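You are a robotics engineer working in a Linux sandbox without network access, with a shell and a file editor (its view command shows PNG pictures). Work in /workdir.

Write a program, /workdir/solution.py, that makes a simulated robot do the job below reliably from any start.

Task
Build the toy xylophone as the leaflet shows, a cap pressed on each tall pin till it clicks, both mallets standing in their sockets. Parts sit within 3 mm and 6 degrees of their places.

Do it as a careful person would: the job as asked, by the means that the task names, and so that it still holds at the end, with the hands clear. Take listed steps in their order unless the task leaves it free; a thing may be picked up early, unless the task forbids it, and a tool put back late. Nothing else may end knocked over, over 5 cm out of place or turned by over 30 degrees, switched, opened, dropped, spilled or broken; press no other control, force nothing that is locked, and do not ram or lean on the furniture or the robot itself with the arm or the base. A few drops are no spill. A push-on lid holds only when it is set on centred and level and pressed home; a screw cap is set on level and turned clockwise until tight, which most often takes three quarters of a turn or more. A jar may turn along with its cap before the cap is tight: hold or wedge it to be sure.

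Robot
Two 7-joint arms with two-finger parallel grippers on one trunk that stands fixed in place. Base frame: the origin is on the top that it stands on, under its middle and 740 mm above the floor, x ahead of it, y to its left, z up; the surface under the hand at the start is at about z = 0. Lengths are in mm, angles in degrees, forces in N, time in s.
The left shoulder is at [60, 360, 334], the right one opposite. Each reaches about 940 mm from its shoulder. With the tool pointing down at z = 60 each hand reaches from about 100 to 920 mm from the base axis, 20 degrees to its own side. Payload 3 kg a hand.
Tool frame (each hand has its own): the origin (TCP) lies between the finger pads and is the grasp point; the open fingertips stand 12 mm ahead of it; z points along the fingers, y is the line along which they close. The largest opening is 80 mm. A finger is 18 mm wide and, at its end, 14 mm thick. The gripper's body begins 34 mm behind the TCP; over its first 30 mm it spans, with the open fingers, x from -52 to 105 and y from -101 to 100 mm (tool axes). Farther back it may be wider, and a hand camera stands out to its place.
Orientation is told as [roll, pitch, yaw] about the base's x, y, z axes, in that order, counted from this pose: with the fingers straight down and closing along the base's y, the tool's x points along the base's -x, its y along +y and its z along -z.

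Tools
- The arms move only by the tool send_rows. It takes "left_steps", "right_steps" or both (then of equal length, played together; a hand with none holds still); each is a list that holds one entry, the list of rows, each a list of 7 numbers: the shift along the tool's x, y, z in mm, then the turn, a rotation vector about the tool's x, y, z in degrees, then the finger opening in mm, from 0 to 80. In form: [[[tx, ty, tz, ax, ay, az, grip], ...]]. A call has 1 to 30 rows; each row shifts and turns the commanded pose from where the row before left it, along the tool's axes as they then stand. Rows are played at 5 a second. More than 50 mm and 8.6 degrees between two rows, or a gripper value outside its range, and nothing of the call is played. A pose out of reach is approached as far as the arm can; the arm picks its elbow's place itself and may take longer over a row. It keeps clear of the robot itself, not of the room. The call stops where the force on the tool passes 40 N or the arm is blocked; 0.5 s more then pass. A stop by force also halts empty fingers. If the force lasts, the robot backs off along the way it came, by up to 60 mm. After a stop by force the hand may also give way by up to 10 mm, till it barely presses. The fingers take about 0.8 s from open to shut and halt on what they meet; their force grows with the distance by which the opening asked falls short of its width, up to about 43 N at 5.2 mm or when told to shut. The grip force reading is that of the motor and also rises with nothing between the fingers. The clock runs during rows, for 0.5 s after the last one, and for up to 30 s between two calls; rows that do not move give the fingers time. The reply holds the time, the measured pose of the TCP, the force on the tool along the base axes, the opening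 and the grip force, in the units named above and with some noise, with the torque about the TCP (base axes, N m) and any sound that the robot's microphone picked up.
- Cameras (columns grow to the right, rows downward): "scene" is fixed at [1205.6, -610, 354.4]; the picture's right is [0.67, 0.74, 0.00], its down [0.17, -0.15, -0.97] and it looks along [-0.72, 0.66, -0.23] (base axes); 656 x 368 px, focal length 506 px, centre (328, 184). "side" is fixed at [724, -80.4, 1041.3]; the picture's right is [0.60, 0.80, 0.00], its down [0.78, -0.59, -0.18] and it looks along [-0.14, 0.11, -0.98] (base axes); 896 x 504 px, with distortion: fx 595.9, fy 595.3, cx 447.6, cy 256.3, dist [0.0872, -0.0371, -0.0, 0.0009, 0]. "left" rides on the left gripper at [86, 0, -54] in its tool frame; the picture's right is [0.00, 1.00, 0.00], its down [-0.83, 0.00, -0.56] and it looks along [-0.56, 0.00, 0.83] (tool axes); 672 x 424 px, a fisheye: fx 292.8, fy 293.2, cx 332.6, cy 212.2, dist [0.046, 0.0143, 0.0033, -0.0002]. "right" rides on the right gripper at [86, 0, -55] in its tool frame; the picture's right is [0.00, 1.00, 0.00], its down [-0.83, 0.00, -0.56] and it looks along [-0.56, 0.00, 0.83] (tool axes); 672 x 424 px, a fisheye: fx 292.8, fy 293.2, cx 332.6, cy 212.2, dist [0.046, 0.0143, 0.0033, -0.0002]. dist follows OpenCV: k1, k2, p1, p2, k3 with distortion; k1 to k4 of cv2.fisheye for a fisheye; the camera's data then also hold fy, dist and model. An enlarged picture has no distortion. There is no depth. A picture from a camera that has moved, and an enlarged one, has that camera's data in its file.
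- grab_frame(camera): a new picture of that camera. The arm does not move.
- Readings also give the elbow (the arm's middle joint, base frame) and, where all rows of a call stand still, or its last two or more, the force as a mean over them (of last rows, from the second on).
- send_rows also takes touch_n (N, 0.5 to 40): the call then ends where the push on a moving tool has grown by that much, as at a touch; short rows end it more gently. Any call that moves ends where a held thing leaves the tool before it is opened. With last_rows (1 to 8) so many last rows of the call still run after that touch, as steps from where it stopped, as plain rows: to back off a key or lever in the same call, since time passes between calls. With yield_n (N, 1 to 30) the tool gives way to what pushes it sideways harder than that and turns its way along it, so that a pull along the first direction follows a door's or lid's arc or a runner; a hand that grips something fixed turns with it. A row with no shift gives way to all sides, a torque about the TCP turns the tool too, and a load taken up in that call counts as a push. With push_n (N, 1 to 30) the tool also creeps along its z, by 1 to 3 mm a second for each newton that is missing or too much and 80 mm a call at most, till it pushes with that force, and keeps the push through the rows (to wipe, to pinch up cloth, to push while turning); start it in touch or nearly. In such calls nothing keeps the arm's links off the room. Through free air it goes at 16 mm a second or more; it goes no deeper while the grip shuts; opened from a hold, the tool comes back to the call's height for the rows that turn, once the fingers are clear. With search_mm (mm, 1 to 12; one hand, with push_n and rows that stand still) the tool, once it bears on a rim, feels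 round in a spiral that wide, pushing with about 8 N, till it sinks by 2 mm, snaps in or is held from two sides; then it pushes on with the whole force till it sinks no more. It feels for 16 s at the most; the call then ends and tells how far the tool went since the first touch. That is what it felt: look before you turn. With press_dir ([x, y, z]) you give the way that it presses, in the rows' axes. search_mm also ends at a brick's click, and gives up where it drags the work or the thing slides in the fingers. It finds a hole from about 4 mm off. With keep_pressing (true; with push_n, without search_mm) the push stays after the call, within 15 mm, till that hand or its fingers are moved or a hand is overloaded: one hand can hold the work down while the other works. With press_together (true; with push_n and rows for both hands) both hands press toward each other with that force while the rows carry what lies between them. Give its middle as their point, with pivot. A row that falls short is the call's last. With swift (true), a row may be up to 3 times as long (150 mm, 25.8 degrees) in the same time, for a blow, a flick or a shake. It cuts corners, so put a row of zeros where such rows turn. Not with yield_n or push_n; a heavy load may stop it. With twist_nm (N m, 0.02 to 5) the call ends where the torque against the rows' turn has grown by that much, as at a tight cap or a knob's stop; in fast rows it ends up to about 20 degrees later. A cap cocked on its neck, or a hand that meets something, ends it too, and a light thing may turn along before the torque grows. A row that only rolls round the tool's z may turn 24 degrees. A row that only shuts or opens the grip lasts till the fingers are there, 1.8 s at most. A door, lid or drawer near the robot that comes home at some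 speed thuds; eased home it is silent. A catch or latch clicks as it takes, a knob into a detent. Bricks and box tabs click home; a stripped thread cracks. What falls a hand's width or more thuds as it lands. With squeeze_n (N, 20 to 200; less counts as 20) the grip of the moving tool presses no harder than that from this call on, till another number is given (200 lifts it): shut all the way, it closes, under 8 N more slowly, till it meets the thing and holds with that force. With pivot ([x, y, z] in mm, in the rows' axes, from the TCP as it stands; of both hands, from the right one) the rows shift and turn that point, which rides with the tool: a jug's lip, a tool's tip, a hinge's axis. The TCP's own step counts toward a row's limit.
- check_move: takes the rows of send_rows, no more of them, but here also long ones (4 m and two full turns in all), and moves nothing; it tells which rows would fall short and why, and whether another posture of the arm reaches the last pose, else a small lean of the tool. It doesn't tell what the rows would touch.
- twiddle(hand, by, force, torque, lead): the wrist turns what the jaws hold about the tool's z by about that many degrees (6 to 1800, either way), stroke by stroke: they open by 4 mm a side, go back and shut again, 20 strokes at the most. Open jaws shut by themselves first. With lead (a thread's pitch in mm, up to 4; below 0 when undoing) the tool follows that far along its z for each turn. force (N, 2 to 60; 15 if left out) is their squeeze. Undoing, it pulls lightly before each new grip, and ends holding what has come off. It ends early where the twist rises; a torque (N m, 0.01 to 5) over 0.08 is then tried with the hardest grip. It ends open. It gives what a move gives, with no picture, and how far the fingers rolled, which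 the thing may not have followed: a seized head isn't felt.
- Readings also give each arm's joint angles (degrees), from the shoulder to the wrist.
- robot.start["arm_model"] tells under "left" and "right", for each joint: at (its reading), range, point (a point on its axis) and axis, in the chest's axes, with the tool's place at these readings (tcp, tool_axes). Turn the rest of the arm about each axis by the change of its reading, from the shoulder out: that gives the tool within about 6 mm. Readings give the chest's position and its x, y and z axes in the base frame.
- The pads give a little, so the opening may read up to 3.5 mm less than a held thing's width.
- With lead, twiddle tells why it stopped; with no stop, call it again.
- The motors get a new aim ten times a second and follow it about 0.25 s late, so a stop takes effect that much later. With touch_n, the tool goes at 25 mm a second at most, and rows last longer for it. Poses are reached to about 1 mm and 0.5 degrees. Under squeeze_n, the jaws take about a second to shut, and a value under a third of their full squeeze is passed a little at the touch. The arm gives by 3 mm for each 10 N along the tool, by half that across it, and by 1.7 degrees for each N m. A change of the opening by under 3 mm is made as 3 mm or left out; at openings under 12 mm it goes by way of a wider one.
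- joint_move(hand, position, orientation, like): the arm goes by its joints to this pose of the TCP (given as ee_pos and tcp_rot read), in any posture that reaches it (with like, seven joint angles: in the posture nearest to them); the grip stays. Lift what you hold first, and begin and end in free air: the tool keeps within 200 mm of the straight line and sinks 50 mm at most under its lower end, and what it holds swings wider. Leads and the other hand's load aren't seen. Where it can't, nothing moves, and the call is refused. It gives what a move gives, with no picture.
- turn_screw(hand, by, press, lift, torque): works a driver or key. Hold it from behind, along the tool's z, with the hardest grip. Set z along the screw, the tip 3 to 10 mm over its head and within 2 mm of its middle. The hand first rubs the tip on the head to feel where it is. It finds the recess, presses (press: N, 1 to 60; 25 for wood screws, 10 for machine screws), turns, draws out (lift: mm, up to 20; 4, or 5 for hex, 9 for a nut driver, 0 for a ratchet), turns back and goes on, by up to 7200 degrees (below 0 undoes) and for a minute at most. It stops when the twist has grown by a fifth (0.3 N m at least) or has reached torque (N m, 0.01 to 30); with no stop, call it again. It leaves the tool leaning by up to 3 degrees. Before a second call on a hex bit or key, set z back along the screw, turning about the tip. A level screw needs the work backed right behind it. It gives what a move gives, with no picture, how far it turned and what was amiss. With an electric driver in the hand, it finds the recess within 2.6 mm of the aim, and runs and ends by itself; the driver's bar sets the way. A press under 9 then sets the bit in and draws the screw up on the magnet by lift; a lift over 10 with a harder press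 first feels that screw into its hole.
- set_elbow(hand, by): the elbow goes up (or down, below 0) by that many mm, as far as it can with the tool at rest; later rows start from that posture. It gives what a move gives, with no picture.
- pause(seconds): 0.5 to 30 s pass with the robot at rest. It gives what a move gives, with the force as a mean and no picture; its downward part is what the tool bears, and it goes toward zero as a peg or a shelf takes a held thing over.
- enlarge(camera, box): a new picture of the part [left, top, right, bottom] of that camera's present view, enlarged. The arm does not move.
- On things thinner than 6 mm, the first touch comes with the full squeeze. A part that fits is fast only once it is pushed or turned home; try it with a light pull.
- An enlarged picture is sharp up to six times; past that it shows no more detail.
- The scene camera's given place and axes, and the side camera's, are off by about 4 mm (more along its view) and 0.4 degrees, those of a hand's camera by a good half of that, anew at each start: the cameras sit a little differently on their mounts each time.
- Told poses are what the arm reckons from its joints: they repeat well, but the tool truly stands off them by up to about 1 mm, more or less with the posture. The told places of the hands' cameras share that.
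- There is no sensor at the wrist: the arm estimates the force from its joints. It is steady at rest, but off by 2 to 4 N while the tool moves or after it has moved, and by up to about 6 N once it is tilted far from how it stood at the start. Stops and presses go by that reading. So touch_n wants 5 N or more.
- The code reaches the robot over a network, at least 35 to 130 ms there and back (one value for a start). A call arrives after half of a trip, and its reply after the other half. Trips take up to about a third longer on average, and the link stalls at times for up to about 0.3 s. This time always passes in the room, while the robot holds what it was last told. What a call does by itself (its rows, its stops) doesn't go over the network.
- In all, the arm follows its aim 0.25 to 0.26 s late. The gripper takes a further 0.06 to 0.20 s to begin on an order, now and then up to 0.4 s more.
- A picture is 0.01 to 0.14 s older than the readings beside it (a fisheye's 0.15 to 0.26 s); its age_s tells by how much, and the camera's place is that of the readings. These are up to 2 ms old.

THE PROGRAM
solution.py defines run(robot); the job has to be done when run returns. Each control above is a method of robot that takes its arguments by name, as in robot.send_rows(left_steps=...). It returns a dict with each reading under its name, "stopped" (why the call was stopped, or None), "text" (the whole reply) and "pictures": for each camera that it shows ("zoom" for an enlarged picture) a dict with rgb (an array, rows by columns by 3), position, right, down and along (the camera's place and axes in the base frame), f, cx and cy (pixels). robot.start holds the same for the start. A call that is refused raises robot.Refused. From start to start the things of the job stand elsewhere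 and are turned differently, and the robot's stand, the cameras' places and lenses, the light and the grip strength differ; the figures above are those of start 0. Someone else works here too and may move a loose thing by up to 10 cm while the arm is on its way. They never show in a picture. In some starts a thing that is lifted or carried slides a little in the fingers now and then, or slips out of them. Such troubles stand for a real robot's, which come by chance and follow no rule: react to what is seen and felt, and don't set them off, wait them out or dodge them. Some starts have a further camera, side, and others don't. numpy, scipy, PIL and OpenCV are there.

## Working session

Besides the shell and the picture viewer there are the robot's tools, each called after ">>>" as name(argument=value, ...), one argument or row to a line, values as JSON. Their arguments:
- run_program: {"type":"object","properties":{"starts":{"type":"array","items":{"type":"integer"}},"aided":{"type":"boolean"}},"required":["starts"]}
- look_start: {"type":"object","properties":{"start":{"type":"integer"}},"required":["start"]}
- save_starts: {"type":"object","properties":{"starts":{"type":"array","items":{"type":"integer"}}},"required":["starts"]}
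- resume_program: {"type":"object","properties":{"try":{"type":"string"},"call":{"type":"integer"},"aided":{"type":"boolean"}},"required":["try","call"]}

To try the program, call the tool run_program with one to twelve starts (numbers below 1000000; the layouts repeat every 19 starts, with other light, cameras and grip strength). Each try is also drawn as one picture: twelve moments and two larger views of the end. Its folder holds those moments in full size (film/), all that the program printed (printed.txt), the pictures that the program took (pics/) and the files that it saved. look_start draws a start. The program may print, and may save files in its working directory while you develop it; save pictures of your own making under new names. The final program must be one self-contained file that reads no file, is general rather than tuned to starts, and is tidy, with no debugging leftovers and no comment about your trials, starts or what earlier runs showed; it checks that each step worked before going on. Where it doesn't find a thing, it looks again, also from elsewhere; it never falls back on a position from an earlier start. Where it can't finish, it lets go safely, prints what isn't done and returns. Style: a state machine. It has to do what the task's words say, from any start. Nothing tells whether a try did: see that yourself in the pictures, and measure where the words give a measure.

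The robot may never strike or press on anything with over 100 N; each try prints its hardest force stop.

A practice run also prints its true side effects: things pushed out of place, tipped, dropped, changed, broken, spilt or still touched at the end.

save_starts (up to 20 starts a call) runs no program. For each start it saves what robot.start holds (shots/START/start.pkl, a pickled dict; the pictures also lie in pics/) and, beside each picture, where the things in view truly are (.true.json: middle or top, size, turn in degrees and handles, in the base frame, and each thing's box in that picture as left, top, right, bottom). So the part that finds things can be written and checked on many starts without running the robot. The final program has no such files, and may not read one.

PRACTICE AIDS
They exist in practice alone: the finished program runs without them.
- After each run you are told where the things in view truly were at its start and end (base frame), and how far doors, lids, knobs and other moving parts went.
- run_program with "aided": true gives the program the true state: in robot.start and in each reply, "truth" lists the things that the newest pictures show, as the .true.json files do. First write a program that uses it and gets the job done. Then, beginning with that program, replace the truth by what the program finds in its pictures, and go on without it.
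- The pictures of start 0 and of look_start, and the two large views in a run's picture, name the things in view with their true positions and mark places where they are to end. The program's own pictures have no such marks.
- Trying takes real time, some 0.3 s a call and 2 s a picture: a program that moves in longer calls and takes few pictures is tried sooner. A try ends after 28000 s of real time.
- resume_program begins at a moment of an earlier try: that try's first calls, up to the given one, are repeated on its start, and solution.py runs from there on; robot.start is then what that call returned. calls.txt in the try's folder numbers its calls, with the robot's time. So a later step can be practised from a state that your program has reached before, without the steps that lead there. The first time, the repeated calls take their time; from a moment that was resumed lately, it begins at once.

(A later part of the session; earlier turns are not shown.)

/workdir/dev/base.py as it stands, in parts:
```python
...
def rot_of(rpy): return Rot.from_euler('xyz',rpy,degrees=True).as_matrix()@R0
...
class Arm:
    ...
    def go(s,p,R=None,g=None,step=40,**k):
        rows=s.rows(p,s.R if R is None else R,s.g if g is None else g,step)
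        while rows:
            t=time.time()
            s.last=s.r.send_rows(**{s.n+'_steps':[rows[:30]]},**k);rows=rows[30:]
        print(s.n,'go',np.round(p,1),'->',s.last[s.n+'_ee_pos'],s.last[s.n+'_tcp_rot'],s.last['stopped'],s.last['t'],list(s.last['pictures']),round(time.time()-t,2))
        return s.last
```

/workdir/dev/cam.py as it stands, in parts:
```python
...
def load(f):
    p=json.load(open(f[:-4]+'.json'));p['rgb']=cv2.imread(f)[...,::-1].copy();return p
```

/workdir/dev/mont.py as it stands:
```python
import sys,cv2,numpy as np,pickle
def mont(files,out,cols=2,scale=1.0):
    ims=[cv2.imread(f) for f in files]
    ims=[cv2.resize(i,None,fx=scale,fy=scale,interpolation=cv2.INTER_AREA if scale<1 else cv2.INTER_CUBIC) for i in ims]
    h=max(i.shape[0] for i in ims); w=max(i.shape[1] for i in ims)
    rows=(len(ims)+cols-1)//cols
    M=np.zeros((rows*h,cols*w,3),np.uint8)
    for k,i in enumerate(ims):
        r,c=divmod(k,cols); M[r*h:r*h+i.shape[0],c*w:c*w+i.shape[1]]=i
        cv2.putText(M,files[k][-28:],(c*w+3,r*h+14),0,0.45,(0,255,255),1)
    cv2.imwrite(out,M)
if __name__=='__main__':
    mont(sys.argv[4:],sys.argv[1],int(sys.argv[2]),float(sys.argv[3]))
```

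```bash
cd /workdir; cat > dev/lay2.py <<'E'
import json,glob,pickle
for s in (0,19,57,3,22,41,60,15,34,110,1003,1,2015,10,5007):
    th={}
    for f in glob.glob(f'shots/{s}/pics/*.true.json'):
        for t in json.load(open(f))['things']:
            th[(t['name'],tuple(t['centre']))]=t
    d=pickle.load(open(f'shots/{s}/start.pkl','rb'))
    print(s,s%19, list(d['pictures']), d['left_ee_pos'], d['right_ee_pos'], d['chest position'],d['pictures']['left']['f'],[(k[1][:2],th[k]['yaw']) for k in sorted(th) if 'frame' in k[0] or 'teal' in k[0]])
E
python3 dev/lay2.py; python3 dev/mont.py v/a.png 5 0.57 shots/{0,1,2,3,4,5,6,7,8,9,10,11,12,13,14,15,16,17,18,19,22,34,41,57,60,110,1003,2015,5007}/pics/000_left.png
```

```text
0 0 ['scene', 'right', 'left', 'side'] [523.6, 237.1, 349.9] [536.7, -200.5, 276.7] [-0.0, -0.1, 334.0] 292.8 [((618.0, 283.0), -88.0), ((539.0, -184.0), -153.0)]
19 0 ['scene', 'right', 'left', 'side'] [535.1, 262.1, 293.0] [487.1, -275.5, 283.8] [0.1, -0.1, 334.0] 292.8 [((618.0, 283.0), -88.0), ((539.0, -184.0), -153.0)]
57 0 ['scene', 'right', 'left', 'side'] [645.7, 223.4, 319.8] [490.3, -194.4, 256.6] [0.1, 0.0, 333.9] 292.8 [((618.0, 283.0), -88.0), ((539.0, -184.0), -153.0)]
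3 3 ['scene', 'right', 'left', 'side'] [441.5, 343.8, 339.7] [619.0, -142.4, 292.8] [-0.0, 0.0, 334.0] 292.8 [((185.0, 318.0), -53.0), ((466.0, -35.0), -4.0)]
22 3 ['scene', 'right', 'left', 'side'] [494.2, 454.7, 260.0] [614.0, -151.0, 242.6] [0.1, -0.1, 334.2] 292.8 [((185.0, 318.0), -53.0), ((466.0, -35.0), -4.0)]
41 3 ['scene', 'right', 'left', 'side'] [470.9, 302.1, 281.4] [538.8, -38.3, 248.6] [0.0, 0.0, 333.8] 292.8 [((185.0, 318.0), -53.0), ((466.0, -35.0), -4.0)]
60 3 ['scene', 'right', 'left', 'side'] [450.6, 332.5, 316.7] [653.2, -89.1, 273.6] [-0.2, -0.2, 334.0] 292.8 [((185.0, 318.0), -53.0), ((466.0, -35.0), -4.0)]
15 15 ['scene', 'right', 'left', 'side'] [623.8, 278.9, 310.3] [614.1, -320.6, 313.8] [-0.1, -0.0, 334.0] 292.8 [((641.0, 237.0), -80.0), ((536.0, -234.0), -6.0)]
34 15 ['scene', 'right', 'left', 'side'] [639.1, 205.9, 246.1] [565.0, -316.9, 295.6] [0.0, 0.2, 333.9] 292.8 [((641.0, 237.0), -80.0), ((536.0, -234.0), -6.0)]
110 15 ['scene', 'right', 'left', 'side'] [567.6, 194.5, 334.8] [552.7, -332.9, 248.5] [0.1, 0.1, 334.2] 292.8 [((641.0, 237.0), -80.0), ((536.0, -234.0), -6.0)]
1003 15 ['scene', 'right', 'left', 'side'] [516.6, 202.5, 302.1] [490.8, -240.2, 294.9] [-0.0, -0.0, 334.0] 292.8 [((641.0, 237.0), -80.0), ((536.0, -234.0), -6.0)]
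1 1 ['scene', 'right', 'left', 'side'] [652.8, 224.3, 278.0] [595.4, -324.7, 268.1] [-0.1, 0.1, 334.2] 292.8 [((648.0, 242.0), -100.0), ((528.0, -210.0), 98.0)]
2015 1 ['scene', 'right', 'left', 'side'] [670.3, 193.0, 322.7] [506.1, -291.5, 300.2] [0.0, 0.0, 334.1] 292.8 [((648.0, 242.0), -100.0), ((528.0, -210.0), 98.0)]
10 10 ['scene', 'right', 'left', 'side'] [603.0, 312.7, 295.1] [551.9, -130.1, 276.0] [0.0, 0.1, 334.0] 292.8 [((625.0, 340.0), -97.0), ((542.0, -98.0), 90.0)]
5007 10 ['scene', 'right', 'left', 'side'] [595.0, 311.7, 244.9] [637.1, -192.6, 259.4] [-0.1, -0.1, 333.9] 292.8 [((625.0, 340.0), -97.0), ((542.0, -98.0), 90.0)]
```

View /workdir/v/a.png

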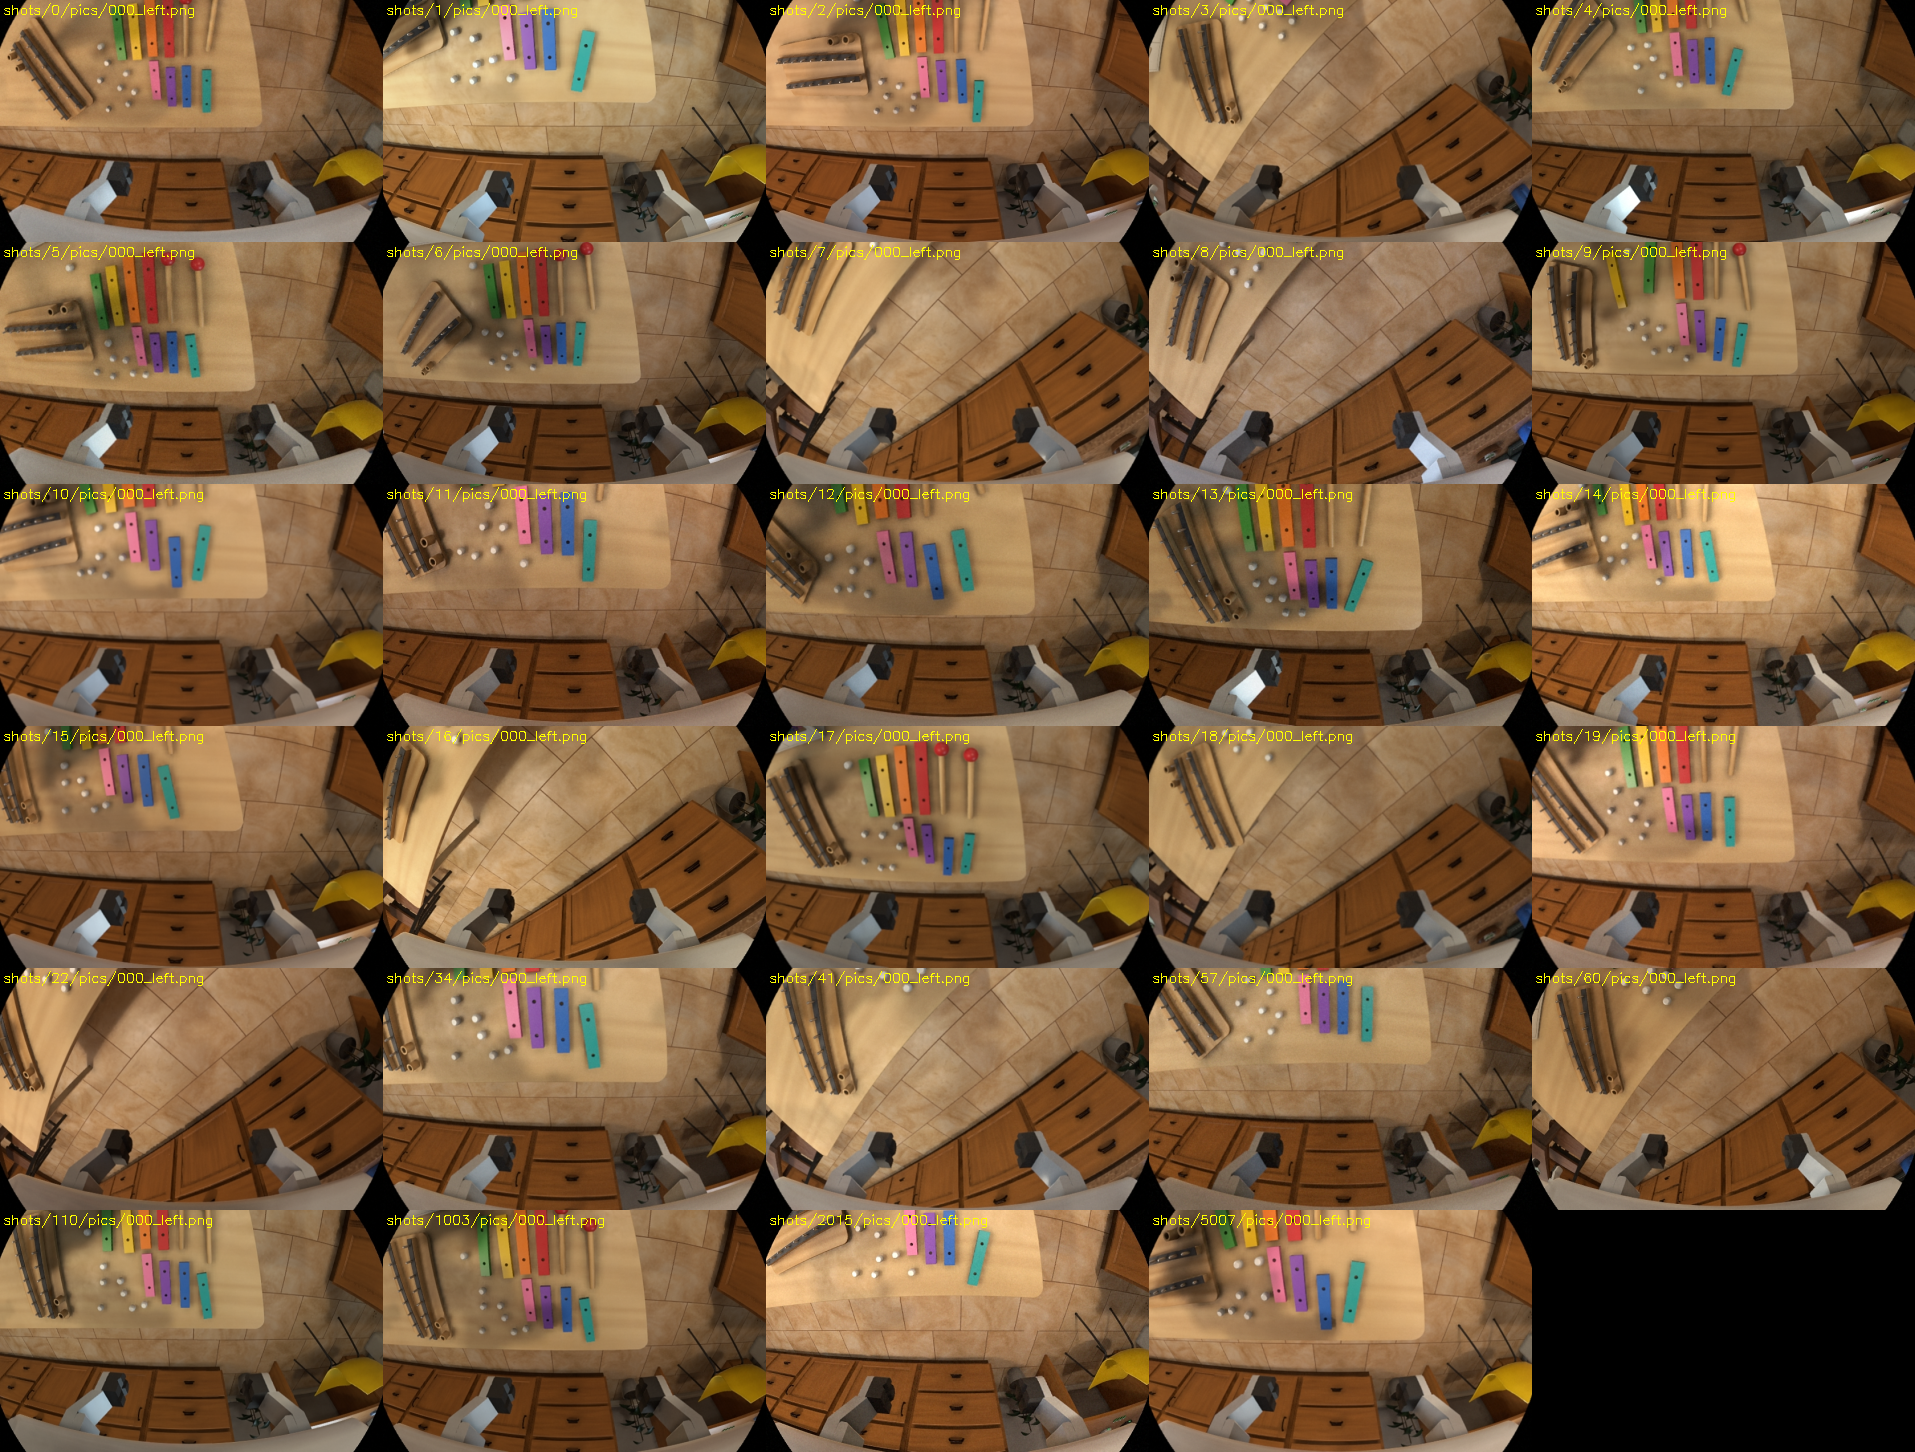

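```bash
cd /workdir; cat dev/base.py > solution.py; cat >> solution.py <<'E'
def run(robot):
    L=Arm(robot,'left');R=Arm(robot,'right')
    log=[]
    def look(a,p,yaw):
        a.go(p,rot_of([0,0,yaw]));r=robot.send_rows(**{a.n+'_steps':[[[0,0,0,0,0,0,80]]]})
        log.append((a.n,{k:v for k,v in r.items() if k!='pictures'},robot.grab_frame(camera=a.n)['pictures'][a.n]))
    R.go([450,-500,400]);L.go([500,300,400])
    look(L,[430,270,400],-90)
    look(L,[330,120,400],180-45)if 0 else None
    L.go([380,560,420],rot_of([0,0,0]))
    look(R,[450,-290,400],90)
    look(R,[560,-60,380],180)
    pickle.dump(log,open('log.pkl','wb'))
E
sed -i 's/^        print(s.n/        if s.last["stopped"]: print(s.n/' solution.py
```

```text
(no output)
```

>>> run_program(
  starts=[0,1,3,4,5,7,8,12,13,14,15,16],
)

```text
start 0: the program ran to its end; ended at 18 s after 12 calls; force stops 0; side effects: none; picture: runs/009_start0/film.png
truly, at the start (base frame, mm): xylophone frame middle [539.0, -184.0, 26.0], turned -153.0 degrees; red xylophone bar middle [450.0, 190.0, 5.0], turned -90.0 degrees; orange xylophone bar middle [450.0, 150.0, 5.0], turned -90.0 degrees; yellow xylophone bar middle [460.0, 110.0, 5.0], turned -90.0 degrees; green xylophone bar middle [460.0, 70.0, 5.0], turned -90.0 degrees; teal xylophone bar middle [618.0, 283.0, 5.0], turned -88.0 degrees; blue xylophone bar middle [605.0, 230.0, 5.0], turned -90.0 degrees; purple xylophone bar middle [605.0, 190.0, 5.0], turned -90.0 degrees; pink xylophone bar middle [585.0, 150.0, 5.0], turned -90.0 degrees; xylophone mallet middle [451.0, 230.0, 10.0], turned -90.0 degrees; xylophone mallet middle [437.0, 289.0, 10.0], turned -96.0 degrees; pin cap middle [650.0, 65.0, 8.0], turned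 -160.0 degrees; pin cap middle [665.0, -2.0, 8.0], turned -17.0 degrees; pin cap middle [575.0, -5.0, 8.0], turned -44.0 degrees; pin cap middle [561.0, 76.0, 8.0], turned -152.0 degrees; pin cap middle [600.0, 51.0, 8.0], turned 104.0 degrees
truly, at the end (base frame, mm): xylophone frame middle [539.0, -184.0, 26.0], turned -153.0 degrees; red xylophone bar middle [450.0, 190.0, 5.0], turned -90.0 degrees; orange xylophone bar middle [450.0, 150.0, 5.0], turned -90.0 degrees; yellow xylophone bar middle [460.0, 110.0, 5.0], turned -90.0 degrees; green xylophone bar middle [460.0, 70.0, 5.0], turned -90.0 degrees; teal xylophone bar middle [618.0, 283.0, 5.0], turned -88.0 degrees; blue xylophone bar middle [605.0, 230.0, 5.0], turned -90.0 degrees; purple xylophone bar middle [605.0, 190.0, 5.0], turned -90.0 degrees; pink xylophone bar middle [585.0, 150.0, 5.0], turned -90.0 degrees; xylophone mallet middle [451.0, 230.0, 10.0], turned -90.0 degrees; xylophone mallet middle [437.0, 289.0, 10.0], turned -96.0 degrees; pin cap middle [650.0, 65.0, 8.0], turned -160.0 degrees; pin cap middle [665.0, -2.0, 8.0], turned -17.0 degrees; pin cap middle [575.0, -5.0, 8.0], turned -44.0 degrees; pin cap middle [561.0, 76.0, 8.0], turned -152.0 degrees; pin cap middle [600.0, 51.0, 8.0], turned 104.0 degrees

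start 1: the program ran to its end; ended at 20 s after 12 calls; force stops 0; side effects: none; picture: runs/009_start1/film.png
truly, at the start (base frame, mm): xylophone frame middle [528.0, -210.0, 26.0], turned 98.0 degrees; red xylophone bar middle [450.0, 140.0, 5.0], turned -90.0 degrees; orange xylophone bar middle [450.0, 100.0, 5.0], turned -90.0 degrees; yellow xylophone bar middle [460.0, 60.0, 5.0], turned -90.0 degrees; green xylophone bar middle [460.0, 20.0, 5.0], turned -90.0 degrees; teal xylophone bar middle [648.0, 242.0, 5.0], turned -100.0 degrees; blue xylophone bar middle [605.0, 180.0, 5.0], turned -90.0 degrees; purple xylophone bar middle [605.0, 140.0, 5.0], turned -90.0 degrees; pink xylophone bar middle [585.0, 100.0, 5.0], turned -90.0 degrees; xylophone mallet middle [451.0, 180.0, 10.0], turned -90.0 degrees; xylophone mallet middle [447.0, 245.0, 10.0], turned -89.0 degrees; pin cap middle [668.0, -49.0, 8.0], turned 139.0 degrees; pin cap middle [676.0, 4.0, 8.0], turned 116.0 degrees; pin cap middle [586.0, 27.0, 8.0], turned -52.0 degrees; pin cap middle [565.0, -18.0, 8.0], turned 61.0 degrees; pin cap middle [640.0, 22.0, 8.0], turned -71.0 degrees
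truly, at the end (base frame, mm): xylophone frame middle [528.0, -210.0, 26.0], turned 98.0 degrees; red xylophone bar middle [450.0, 140.0, 5.0], turned -90.0 degrees; orange xylophone bar middle [450.0, 100.0, 5.0], turned -90.0 degrees; yellow xylophone bar middle [460.0, 60.0, 5.0], turned -90.0 degrees; green xylophone bar middle [460.0, 20.0, 5.0], turned -90.0 degrees; teal xylophone bar middle [648.0, 242.0, 5.0], turned -100.0 degrees; blue xylophone bar middle [605.0, 180.0, 5.0], turned -90.0 degrees; purple xylophone bar middle [605.0, 140.0, 5.0], turned -90.0 degrees; pink xylophone bar middle [585.0, 100.0, 5.0], turned -90.0 degrees; xylophone mallet middle [451.0, 180.0, 10.0], turned -90.0 degrees; xylophone mallet middle [447.0, 245.0, 10.0], turned -89.0 degrees; pin cap middle [668.0, -49.0, 8.0], turned 139.0 degrees; pin cap middle [676.0, 4.0, 8.0], turned 116.0 degrees; pin cap middle [586.0, 27.0, 8.0], turned -52.0 degrees; pin cap middle [565.0, -18.0, 8.0], turned 61.0 degrees; pin cap middle [640.0, 22.0, 8.0], turned -71.0 degrees

start 3: the program ran to its end; ended at 18 s after 12 calls; force stops 0; side effects: none; picture: runs/009_start3/film.png
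truly, at the start (base frame, mm): xylophone frame middle [466.0, -35.0, 26.0], turned -4.0 degrees; red xylophone bar middle [149.0, 134.0, 5.0], turned -45.0 degrees; orange xylophone bar middle [177.0, 106.0, 5.0], turned -45.0 degrees; yellow xylophone bar middle [212.0, 85.0, 5.0], turned -45.0 degrees; green xylophone bar middle [240.0, 57.0, 5.0], turned -45.0 degrees; teal xylophone bar middle [185.0, 318.0, 5.0], turned -53.0 degrees; blue xylophone bar middle [238.0, 295.0, 5.0], turned -44.0 degrees; purple xylophone bar middle [258.0, 244.0, 5.0], turned -45.0 degrees; pink xylophone bar middle [272.0, 201.0, 5.0], turned -45.0 degrees; xylophone mallet middle [121.0, 163.0, 10.0], turned -45.0 degrees; xylophone mallet middle [56.0, 180.0, 10.0], turned -57.0 degrees; pin cap middle [352.0, 242.0, 8.0], turned -49.0 degrees; pin cap middle [329.0, 120.0, 8.0], turned 141.0 degrees; pin cap middle [384.0, 214.0, 8.0], turned -38.0 degrees; pin cap middle [288.0, 145.0, 8.0], turned 125.0 degrees; pin cap middle [355.0, 169.0, 8.0], turned -61.0 degrees
truly, at the end (base frame, mm): xylophone frame middle [466.0, -35.0, 26.0], turned -4.0 degrees; red xylophone bar middle [149.0, 134.0, 5.0], turned -45.0 degrees; orange xylophone bar middle [177.0, 106.0, 5.0], turned -45.0 degrees; yellow xylophone bar middle [212.0, 85.0, 5.0], turned -45.0 degrees; green xylophone bar middle [240.0, 57.0, 5.0], turned -45.0 degrees; teal xylophone bar middle [185.0, 318.0, 5.0], turned -53.0 degrees; blue xylophone bar middle [238.0, 295.0, 5.0], turned -44.0 degrees; purple xylophone bar middle [258.0, 244.0, 5.0], turned -45.0 degrees; pink xylophone bar middle [272.0, 201.0, 5.0], turned -45.0 degrees; xylophone mallet middle [121.0, 163.0, 10.0], turned -45.0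 degrees; xylophone mallet middle [56.0, 180.0, 10.0], turned -57.0 degrees; pin cap middle [352.0, 242.0, 8.0], turned -49.0 degrees; pin cap middle [329.0, 120.0, 8.0], turned 141.0 degrees; pin cap middle [384.0, 214.0, 8.0], turned -38.0 degrees; pin cap middle [288.0, 145.0, 8.0], turned 125.0 degrees; pin cap middle [355.0, 169.0, 8.0], turned -61.0 degrees

start 4: the program ran to its end; ended at 18 s after 12 calls; force stops 0; side effects: none; picture: runs/009_start4/film.png
truly, at the start (base frame, mm): xylophone frame middle [514.0, -225.0, 26.0], turned -58.0 degrees; red xylophone bar middle [450.0, 140.0, 5.0], turned -90.0 degrees; orange xylophone bar middle [450.0, 100.0, 5.0], turned -90.0 degrees; yellow xylophone bar middle [460.0, 60.0, 5.0], turned -90.0 degrees; green xylophone bar middle [460.0, 20.0, 5.0], turned -90.0 degrees; teal xylophone bar middle [633.0, 233.0, 5.0], turned -103.0 degrees; blue xylophone bar middle [605.0, 180.0, 5.0], turned -90.0 degrees; purple xylophone bar middle [605.0, 140.0, 5.0], turned -90.0 degrees; pink xylophone bar middle [585.0, 100.0, 5.0], turned -90.0 degrees; xylophone mallet middle [451.0, 180.0, 10.0], turned -90.0 degrees; xylophone mallet middle [438.0, 242.0, 10.0], turned -74.0 degrees; pin cap middle [556.0, -16.0, 8.0], turned 120.0 degrees; pin cap middle [676.0, -13.0, 8.0], turned 82.0 degrees; pin cap middle [607.0, -10.0, 8.0], turned 6.0 degrees; pin cap middle [589.0, 40.0, 8.0], turned -87.0 degrees; pin cap middle [662.0, 101.0, 8.0], turned -93.0 degrees
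truly, at the end (base frame, mm): xylophone frame middle [514.0, -225.0, 26.0], turned -58.0 degrees; red xylophone bar middle [450.0, 140.0, 5.0], turned -90.0 degrees; orange xylophone bar middle [450.0, 100.0, 5.0], turned -90.0 degrees; yellow xylophone bar middle [460.0, 60.0, 5.0], turned -90.0 degrees; green xylophone bar middle [460.0, 20.0, 5.0], turned -90.0 degrees; teal xylophone bar middle [633.0, 233.0, 5.0], turned -103.0 degrees; blue xylophone bar middle [605.0, 180.0, 5.0], turned -90.0 degrees; purple xylophone bar middle [605.0, 140.0, 5.0], turned -90.0 degrees; pink xylophone bar middle [585.0, 100.0, 5.0], turned -90.0 degrees; xylophone mallet middle [451.0, 180.0, 10.0], turned -90.0 degrees; xylophone mallet middle [438.0, 242.0, 10.0], turned -74.0 degrees; pin cap middle [556.0, -16.0, 8.0], turned 120.0 degrees; pin cap middle [676.0, -13.0, 8.0], turned 82.0 degrees; pin cap middle [607.0, -10.0, 8.0], turned 6.0 degrees; pin cap middle [589.0, 40.0, 8.0], turned -87.0 degrees; pin cap middle [662.0, 101.0, 8.0], turned -93.0 degrees

start 5: the program ran to its end; ended at 18 s after 12 calls; force stops 0; side effects: none; picture: runs/009_start5/film.png
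truly, at the start (base frame, mm): xylophone frame middle [540.0, -90.0, 26.0], turned 90.0 degrees; red xylophone bar middle [450.0, 240.0, 5.0], turned -90.0 degrees; orange xylophone bar middle [450.0, 200.0, 5.0], turned -90.0 degrees; yellow xylophone bar middle [460.0, 160.0, 5.0], turned -90.0 degrees; green xylophone bar middle [469.0, 119.0, 5.0], turned -91.0 degrees; teal xylophone bar middle [615.0, 329.0, 5.0], turned -82.0 degrees; blue xylophone bar middle [605.0, 280.0, 5.0], turned -90.0 degrees; purple xylophone bar middle [605.0, 240.0, 5.0], turned -90.0 degrees; pink xylophone bar middle [585.0, 200.0, 5.0], turned -90.0 degrees; xylophone mallet middle [451.0, 280.0, 10.0], turned -90.0 degrees; xylophone mallet middle [461.0, 341.0, 10.0], turned -85.0 degrees; pin cap middle [665.0, 168.0, 8.0], turned -89.0 degrees; pin cap middle [617.0, 120.0, 8.0], turned 166.0 degrees; pin cap middle [572.0, 118.0, 8.0], turned -65.0 degrees; pin cap middle [664.0, 54.0, 8.0], turned -26.0 degrees; pin cap middle [670.0, 203.0, 8.0], turned -84.0 degrees
truly, at the end (base frame, mm): xylophone frame middle [540.0, -90.0, 26.0], turned 90.0 degrees; red xylophone bar middle [450.0, 240.0, 5.0], turned -90.0 degrees; orange xylophone bar middle [450.0, 200.0, 5.0], turned -90.0 degrees; yellow xylophone bar middle [460.0, 160.0, 5.0], turned -90.0 degrees; green xylophone bar middle [469.0, 119.0, 5.0], turned -91.0 degrees; teal xylophone bar middle [615.0, 329.0, 5.0], turned -82.0 degrees; blue xylophone bar middle [605.0, 280.0, 5.0], turned -90.0 degrees; purple xylophone bar middle [605.0, 240.0, 5.0], turned -90.0 degrees; pink xylophone bar middle [585.0, 200.0, 5.0], turned -90.0 degrees; xylophone mallet middle [451.0, 280.0, 10.0], turned -90.0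 degrees; xylophone mallet middle [461.0, 341.0, 10.0], turned -85.0 degrees; pin cap middle [665.0, 168.0, 8.0], turned -89.0 degrees; pin cap middle [617.0, 120.0, 8.0], turned 166.0 degrees; pin cap middle [572.0, 118.0, 8.0], turned -65.0 degrees; pin cap middle [664.0, 54.0, 8.0], turned -26.0 degrees; pin cap middle [670.0, 203.0, 8.0], turned -84.0 degrees

start 7: the program ran to its end; ended at 19 s after 12 calls; force stops 0; side effects: none; picture: runs/009_start7/film.png
truly, at the start (base frame, mm): xylophone frame middle [457.0, -69.0, 26.0], turned 134.0 degrees; red xylophone bar middle [148.0, 134.0, 5.0], turned -45.0 degrees; orange xylophone bar middle [177.0, 106.0, 5.0], turned -45.0 degrees; yellow xylophone bar middle [212.0, 85.0, 5.0], turned -45.0 degrees; green xylophone bar middle [247.0, 34.0, 5.0], turned -32.0 degrees; teal xylophone bar middle [206.0, 333.0, 5.0], turned -41.0 degrees; blue xylophone bar middle [262.0, 312.0, 5.0], turned -50.0 degrees; purple xylophone bar middle [258.0, 244.0, 5.0], turned -45.0 degrees; pink xylophone bar middle [272.0, 202.0, 5.0], turned -45.0 degrees; xylophone mallet middle [121.0, 163.0, 10.0], turned -45.0 degrees; xylophone mallet middle [68.0, 196.0, 10.0], turned -49.0 degrees; pin cap middle [390.0, 218.0, 8.0], turned 108.0 degrees; pin cap middle [370.0, 129.0, 8.0], turned 167.0 degrees; pin cap middle [335.0, 152.0, 8.0], turned -59.0 degrees; pin cap middle [347.0, 195.0, 8.0], turned -180.0 degrees; pin cap middle [419.0, 144.0, 8.0], turned 146.0 degrees
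truly, at the end (base frame, mm): xylophone frame middle [457.0, -69.0, 26.0], turned 134.0 degrees; red xylophone bar middle [148.0, 134.0, 5.0], turned -45.0 degrees; orange xylophone bar middle [177.0, 106.0, 5.0], turned -45.0 degrees; yellow xylophone bar middle [212.0, 85.0, 5.0], turned -45.0 degrees; green xylophone bar middle [247.0, 34.0, 5.0], turned -32.0 degrees; teal xylophone bar middle [206.0, 333.0, 5.0], turned -41.0 degrees; blue xylophone bar middle [262.0, 312.0, 5.0], turned -50.0 degrees; purple xylophone bar middle [258.0, 244.0, 5.0], turned -45.0 degrees; pink xylophone bar middle [272.0, 202.0, 5.0], turned -45.0 degrees; xylophone mallet middle [121.0, 163.0, 10.0], turned -45.0 degrees; xylophone mallet middle [68.0, 196.0, 10.0], turned -49.0 degrees; pin cap middle [390.0, 218.0, 8.0], turned 108.0 degrees; pin cap middle [370.0, 129.0, 8.0], turned 167.0 degrees; pin cap middle [335.0, 152.0, 8.0], turned -59.0 degrees; pin cap middle [347.0, 195.0, 8.0], turned -180.0 degrees; pin cap middle [419.0, 144.0, 8.0], turned 146.0 degrees

start 8: the program ran to its end; ended at 20 s after 12 calls; force stops 0; side effects: none; picture: runs/009_start8/film.png
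truly, at the start (base frame, mm): xylophone frame middle [499.0, -52.0, 26.0], turned 138.0 degrees; red xylophone bar middle [149.0, 134.0, 5.0], turned -45.0 degrees; orange xylophone bar middle [177.0, 106.0, 5.0], turned -45.0 degrees; yellow xylophone bar middle [214.0, 88.0, 5.0], turned -46.0 degrees; green xylophone bar middle [233.0, 37.0, 5.0], turned -41.0 degrees; teal xylophone bar middle [313.0, 313.0, 5.0], turned 48.0 degrees; blue xylophone bar middle [230.0, 272.0, 5.0], turned -45.0 degrees; purple xylophone bar middle [258.0, 244.0, 5.0], turned -45.0 degrees; pink xylophone bar middle [292.0, 208.0, 5.0], turned -46.0 degrees; xylophone mallet middle [121.0, 163.0, 10.0], turned -45.0 degrees; xylophone mallet middle [69.0, 189.0, 10.0], turned -44.0 degrees; pin cap middle [409.0, 126.0, 8.0], turned 29.0 degrees; pin cap middle [410.0, 188.0, 8.0], turned 137.0 degrees; pin cap middle [339.0, 110.0, 8.0], turned 84.0 degrees; pin cap middle [444.0, 160.0, 8.0], turned -159.0 degrees; pin cap middle [378.0, 210.0, 8.0], turned 145.0 degrees
truly, at the end (base frame, mm): xylophone frame middle [499.0, -52.0, 26.0], turned 138.0 degrees; red xylophone bar middle [149.0, 134.0, 5.0], turned -45.0 degrees; orange xylophone bar middle [177.0, 106.0, 5.0], turned -45.0 degrees; yellow xylophone bar middle [214.0, 88.0, 5.0], turned -46.0 degrees; green xylophone bar middle [233.0, 37.0, 5.0], turned -41.0 degrees; teal xylophone bar middle [313.0, 313.0, 5.0], turned 48.0 degrees; blue xylophone bar middle [230.0, 272.0, 5.0], turned -45.0 degrees; purple xylophone bar middle [258.0, 244.0, 5.0], turned -45.0 degrees; pink xylophone bar middle [292.0, 208.0, 5.0], turned -46.0 degrees; xylophone mallet middle [121.0, 163.0, 10.0], turned -45.0 degrees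; xylophone mallet middle [69.0, 189.0, 10.0], turned -44.0 degrees; pin cap middle [409.0, 126.0, 8.0], turned 29.0 degrees; pin cap middle [410.0, 188.0, 8.0], turned 137.0 degrees; pin cap middle [339.0, 110.0, 8.0], turned 84.0 degrees; pin cap middle [444.0, 160.0, 8.0], turned -159.0 degrees; pin cap middle [378.0, 210.0, 8.0], turned 145.0 degrees

start 12: the program ran to its end; ended at 20 s after 12 calls; force stops 0; side effects: none; picture: runs/009_start12/film.png
truly, at the start (base frame, mm): xylophone frame middle [537.0, -140.0, 26.0], turned 40.0 degrees; red xylophone bar middle [450.0, 240.0, 5.0], turned -90.0 degrees; orange xylophone bar middle [450.0, 200.0, 5.0], turned -90.0 degrees; yellow xylophone bar middle [460.0, 160.0, 5.0], turned -90.0 degrees; green xylophone bar middle [434.0, 116.0, 5.0], turned -89.0 degrees; teal xylophone bar middle [610.0, 343.0, 5.0], turned -79.0 degrees; blue xylophone bar middle [632.0, 286.0, 5.0], turned -84.0 degrees; purple xylophone bar middle [605.0, 240.0, 5.0], turned -90.0 degrees; pink xylophone bar middle [597.0, 197.0, 5.0], turned -89.0 degrees; xylophone mallet middle [451.0, 280.0, 10.0], turned -90.0 degrees; xylophone mallet middle [417.0, 348.0, 10.0], turned -72.0 degrees; pin cap middle [660.0, 54.0, 8.0], turned 137.0 degrees; pin cap middle [571.0, 121.0, 8.0], turned 104.0 degrees; pin cap middle [583.0, 59.0, 8.0], turned 5.0 degrees; pin cap middle [675.0, 134.0, 8.0], turned 148.0 degrees; pin cap middle [601.0, 155.0, 8.0], turned -80.0 degrees
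truly, at the end (base frame, mm): xylophone frame middle [537.0, -140.0, 26.0], turned 40.0 degrees; red xylophone bar middle [450.0, 240.0, 5.0], turned -90.0 degrees; orange xylophone bar middle [450.0, 200.0, 5.0], turned -90.0 degrees; yellow xylophone bar middle [460.0, 160.0, 5.0], turned -90.0 degrees; green xylophone bar middle [434.0, 116.0, 5.0], turned -89.0 degrees; teal xylophone bar middle [610.0, 343.0, 5.0], turned -79.0 degrees; blue xylophone bar middle [632.0, 286.0, 5.0], turned -84.0 degrees; purple xylophone bar middle [605.0, 240.0, 5.0], turned -90.0 degrees; pink xylophone bar middle [597.0, 197.0, 5.0], turned -89.0 degrees; xylophone mallet middle [451.0, 280.0, 10.0], turned -90.0 degrees; xylophone mallet middle [417.0, 348.0, 10.0], turned -72.0 degrees; pin cap middle [660.0, 54.0, 8.0], turned 137.0 degrees; pin cap middle [571.0, 121.0, 8.0], turned 104.0 degrees; pin cap middle [583.0, 59.0, 8.0], turned 5.0 degrees; pin cap middle [675.0, 134.0, 8.0], turned 148.0 degrees; pin cap middle [601.0, 155.0, 8.0], turned -80.0 degrees

start 13: the program ran to its end; ended at 20 s after 12 calls; force stops 0; side effects: none; picture: runs/009_start13/film.png
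truly, at the start (base frame, mm): xylophone frame middle [551.0, -40.0, 26.0], turned 9.0 degrees; red xylophone bar middle [450.0, 240.0, 5.0], turned -90.0 degrees; orange xylophone bar middle [450.0, 200.0, 5.0], turned -90.0 degrees; yellow xylophone bar middle [460.0, 160.0, 5.0], turned -90.0 degrees; green xylophone bar middle [460.0, 120.0, 5.0], turned -90.0 degrees; teal xylophone bar middle [610.0, 334.0, 5.0], turned -105.0 degrees; blue xylophone bar middle [605.0, 280.0, 5.0], turned -90.0 degrees; purple xylophone bar middle [605.0, 240.0, 5.0], turned -90.0 degrees; pink xylophone bar middle [585.0, 200.0, 5.0], turned -90.0 degrees; xylophone mallet middle [451.0, 280.0, 10.0], turned -90.0 degrees; xylophone mallet middle [448.0, 339.0, 10.0], turned -94.0 degrees; pin cap middle [675.0, 170.0, 8.0], turned -90.0 degrees; pin cap middle [591.0, 155.0, 8.0], turned 31.0 degrees; pin cap middle [637.0, 137.0, 8.0], turned -59.0 degrees; pin cap middle [596.0, 115.0, 8.0], turned -105.0 degrees; pin cap middle [675.0, 210.0, 8.0], turned -90.0 degrees
truly, at the end (base frame, mm): xylophone frame middle [551.0, -40.0, 26.0], turned 9.0 degrees; red xylophone bar middle [450.0, 240.0, 5.0], turned -90.0 degrees; orange xylophone bar middle [450.0, 200.0, 5.0], turned -90.0 degrees; yellow xylophone bar middle [460.0, 160.0, 5.0], turned -90.0 degrees; green xylophone bar middle [460.0, 120.0, 5.0], turned -90.0 degrees; teal xylophone bar middle [610.0, 334.0, 5.0], turned -105.0 degrees; blue xylophone bar middle [605.0, 280.0, 5.0], turned -90.0 degrees; purple xylophone bar middle [605.0, 240.0, 5.0], turned -90.0 degrees; pink xylophone bar middle [585.0, 200.0, 5.0], turned -90.0 degrees; xylophone mallet middle [451.0, 280.0, 10.0], turned -90.0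 degrees; xylophone mallet middle [448.0, 339.0, 10.0], turned -94.0 degrees; pin cap middle [675.0, 170.0, 8.0], turned -90.0 degrees; pin cap middle [591.0, 155.0, 8.0], turned 31.0 degrees; pin cap middle [637.0, 137.0, 8.0], turned -59.0 degrees; pin cap middle [596.0, 115.0, 8.0], turned -105.0 degrees; pin cap middle [675.0, 210.0, 8.0], turned -90.0 degrees

start 14: the program ran to its end; ended at 19 s after 12 calls; force stops 0; side effects: none; picture: runs/009_start14/film.png
truly, at the start (base frame, mm): xylophone frame middle [535.0, -109.0, 26.0], turned 94.0 degrees; red xylophone bar middle [450.0, 240.0, 5.0], turned -90.0 degrees; orange xylophone bar middle [450.0, 200.0, 5.0], turned -90.0 degrees; yellow xylophone bar middle [460.0, 160.0, 5.0], turned -90.0 degrees; green xylophone bar middle [427.0, 88.0, 5.0], turned -88.0 degrees; teal xylophone bar middle [616.0, 342.0, 5.0], turned -81.0 degrees; blue xylophone bar middle [607.0, 290.0, 5.0], turned -90.0 degrees; purple xylophone bar middle [605.0, 240.0, 5.0], turned -90.0 degrees; pink xylophone bar middle [585.0, 200.0, 5.0], turned -90.0 degrees; xylophone mallet middle [451.0, 280.0, 10.0], turned -90.0 degrees; xylophone mallet middle [461.0, 339.0, 10.0], turned -95.0 degrees; pin cap middle [575.0, 136.0, 8.0], turned -39.0 degrees; pin cap middle [555.0, 170.0, 8.0], turned -90.0 degrees; pin cap middle [614.0, 124.0, 8.0], turned 2.0 degrees; pin cap middle [604.0, 83.0, 8.0], turned 148.0 degrees; pin cap middle [675.0, 210.0, 8.0], turned -90.0 degrees
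truly, at the end (base frame, mm): xylophone frame middle [535.0, -109.0, 26.0], turned 94.0 degrees; red xylophone bar middle [450.0, 240.0, 5.0], turned -90.0 degrees; orange xylophone bar middle [450.0, 200.0, 5.0], turned -90.0 degrees; yellow xylophone bar middle [460.0, 160.0, 5.0], turned -90.0 degrees; green xylophone bar middle [427.0, 88.0, 5.0], turned -88.0 degrees; teal xylophone bar middle [616.0, 342.0, 5.0], turned -81.0 degrees; blue xylophone bar middle [607.0, 290.0, 5.0], turned -90.0 degrees; purple xylophone bar middle [605.0, 240.0, 5.0], turned -90.0 degrees; pink xylophone bar middle [585.0, 200.0, 5.0], turned -90.0 degrees; xylophone mallet middle [451.0, 280.0, 10.0], turned -90.0 degrees; xylophone mallet middle [461.0, 339.0, 10.0], turned -95.0 degrees; pin cap middle [575.0, 136.0, 8.0], turned -39.0 degrees; pin cap middle [555.0, 170.0, 8.0], turned -90.0 degrees; pin cap middle [614.0, 124.0, 8.0], turned 2.0 degrees; pin cap middle [604.0, 83.0, 8.0], turned 148.0 degrees; pin cap middle [675.0, 210.0, 8.0], turned -90.0 degrees

start 15: the program ran to its end; ended at 19 s after 12 calls; force stops 0; side effects: none; picture: runs/009_start15/film.png
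truly, at the start (base frame, mm): xylophone frame middle [536.0, -234.0, 26.0], turned -6.0 degrees; red xylophone bar middle [450.0, 140.0, 5.0], turned -90.0 degrees; orange xylophone bar middle [450.0, 100.0, 5.0], turned -90.0 degrees; yellow xylophone bar middle [460.0, 60.0, 5.0], turned -90.0 degrees; green xylophone bar middle [453.0, 12.0, 5.0], turned -96.0 degrees; teal xylophone bar middle [641.0, 237.0, 5.0], turned -80.0 degrees; blue xylophone bar middle [612.0, 186.0, 5.0], turned -89.0 degrees; purple xylophone bar middle [605.0, 140.0, 5.0], turned -90.0 degrees; pink xylophone bar middle [585.0, 100.0, 5.0], turned -90.0 degrees; xylophone mallet middle [451.0, 180.0, 10.0], turned -90.0 degrees; xylophone mallet middle [483.0, 238.0, 10.0], turned -85.0 degrees; pin cap middle [670.0, 47.0, 8.0], turned 26.0 degrees; pin cap middle [661.0, 81.0, 8.0], turned -82.0 degrees; pin cap middle [594.0, -22.0, 8.0], turned -104.0 degrees; pin cap middle [553.0, -12.0, 8.0], turned -124.0 degrees; pin cap middle [627.0, 30.0, 8.0], turned -178.0 degrees
truly, at the end (base frame, mm): xylophone frame middle [536.0, -234.0, 26.0], turned -6.0 degrees; red xylophone bar middle [450.0, 140.0, 5.0], turned -90.0 degrees; orange xylophone bar middle [450.0, 100.0, 5.0], turned -90.0 degrees; yellow xylophone bar middle [460.0, 60.0, 5.0], turned -90.0 degrees; green xylophone bar middle [453.0, 12.0, 5.0], turned -96.0 degrees; teal xylophone bar middle [641.0, 237.0, 5.0], turned -80.0 degrees; blue xylophone bar middle [612.0, 186.0, 5.0], turned -89.0 degrees; purple xylophone bar middle [605.0, 140.0, 5.0], turned -90.0 degrees; pink xylophone bar middle [585.0, 100.0, 5.0], turned -90.0 degrees; xylophone mallet middle [451.0, 180.0, 10.0], turned -90.0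 degrees; xylophone mallet middle [483.0, 238.0, 10.0], turned -85.0 degrees; pin cap middle [670.0, 47.0, 8.0], turned 26.0 degrees; pin cap middle [661.0, 81.0, 8.0], turned -82.0 degrees; pin cap middle [594.0, -22.0, 8.0], turned -104.0 degrees; pin cap middle [553.0, -12.0, 8.0], turned -124.0 degrees; pin cap middle [627.0, 30.0, 8.0], turned -178.0 degrees

start 16: the program ran to its end; ended at 22 s after 12 calls; force stops 0; side effects: none; picture: runs/009_start16/film.png
truly, at the start (base frame, mm): xylophone frame middle [476.0, -55.0, 26.0], turned 133.0 degrees; red xylophone bar middle [148.0, 134.0, 5.0], turned -45.0 degrees; orange xylophone bar middle [177.0, 106.0, 5.0], turned -45.0 degrees; yellow xylophone bar middle [212.0, 85.0, 5.0], turned -45.0 degrees; green xylophone bar middle [249.0, 53.0, 5.0], turned -44.0 degrees; teal xylophone bar middle [216.0, 326.0, 5.0], turned -41.0 degrees; blue xylophone bar middle [230.0, 272.0, 5.0], turned -45.0 degrees; purple xylophone bar middle [258.0, 244.0, 5.0], turned -45.0 degrees; pink xylophone bar middle [272.0, 202.0, 5.0], turned -45.0 degrees; xylophone mallet middle [121.0, 163.0, 10.0], turned -45.0 degrees; xylophone mallet middle [52.0, 157.0, 10.0], turned -48.0 degrees; pin cap middle [325.0, 166.0, 8.0], turned 131.0 degrees; pin cap middle [354.0, 127.0, 8.0], turned -67.0 degrees; pin cap middle [341.0, 261.0, 8.0], turned 116.0 degrees; pin cap middle [369.0, 178.0, 8.0], turned -9.0 degrees; pin cap middle [411.0, 195.0, 8.0], turned 87.0 degrees
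truly, at the end (base frame, mm): xylophone frame middle [476.0, -55.0, 26.0], turned 133.0 degrees; red xylophone bar middle [148.0, 134.0, 5.0], turned -45.0 degrees; orange xylophone bar middle [177.0, 106.0, 5.0], turned -45.0 degrees; yellow xylophone bar middle [212.0, 85.0, 5.0], turned -45.0 degrees; green xylophone bar middle [249.0, 53.0, 5.0], turned -44.0 degrees; teal xylophone bar middle [216.0, 326.0, 5.0], turned -41.0 degrees; blue xylophone bar middle [230.0, 272.0, 5.0], turned -45.0 degrees; purple xylophone bar middle [258.0, 244.0, 5.0], turned -45.0 degrees; pink xylophone bar middle [272.0, 202.0, 5.0], turned -45.0 degrees; xylophone mallet middle [121.0, 163.0, 10.0], turned -45.0 degrees; xylophone mallet middle [52.0, 157.0, 10.0], turned -48.0 degrees; pin cap middle [325.0, 166.0, 8.0], turned 131.0 degrees; pin cap middle [354.0, 127.0, 8.0], turned -67.0 degrees; pin cap middle [341.0, 261.0, 8.0], turned 116.0 degrees; pin cap middle [369.0, 178.0, 8.0], turned -9.0 degrees; pin cap middle [411.0, 195.0, 8.0], turned 87.0 degrees
```

```bash
cd /workdir; ls runs; python3 dev/mont.py v/a.png 3 0.9 $(for s in 15 16 14; do ls runs/*_start$s/pics/*.png | tail -n 3; done)
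```

```text
002_start0
003_start0
004_start0
005_start0
006_start0
007_start3
009_start0
009_start1
009_start12
009_start13
009_start14
009_start15
009_start16
009_start3
009_start4
009_start5
009_start7
009_start8
```

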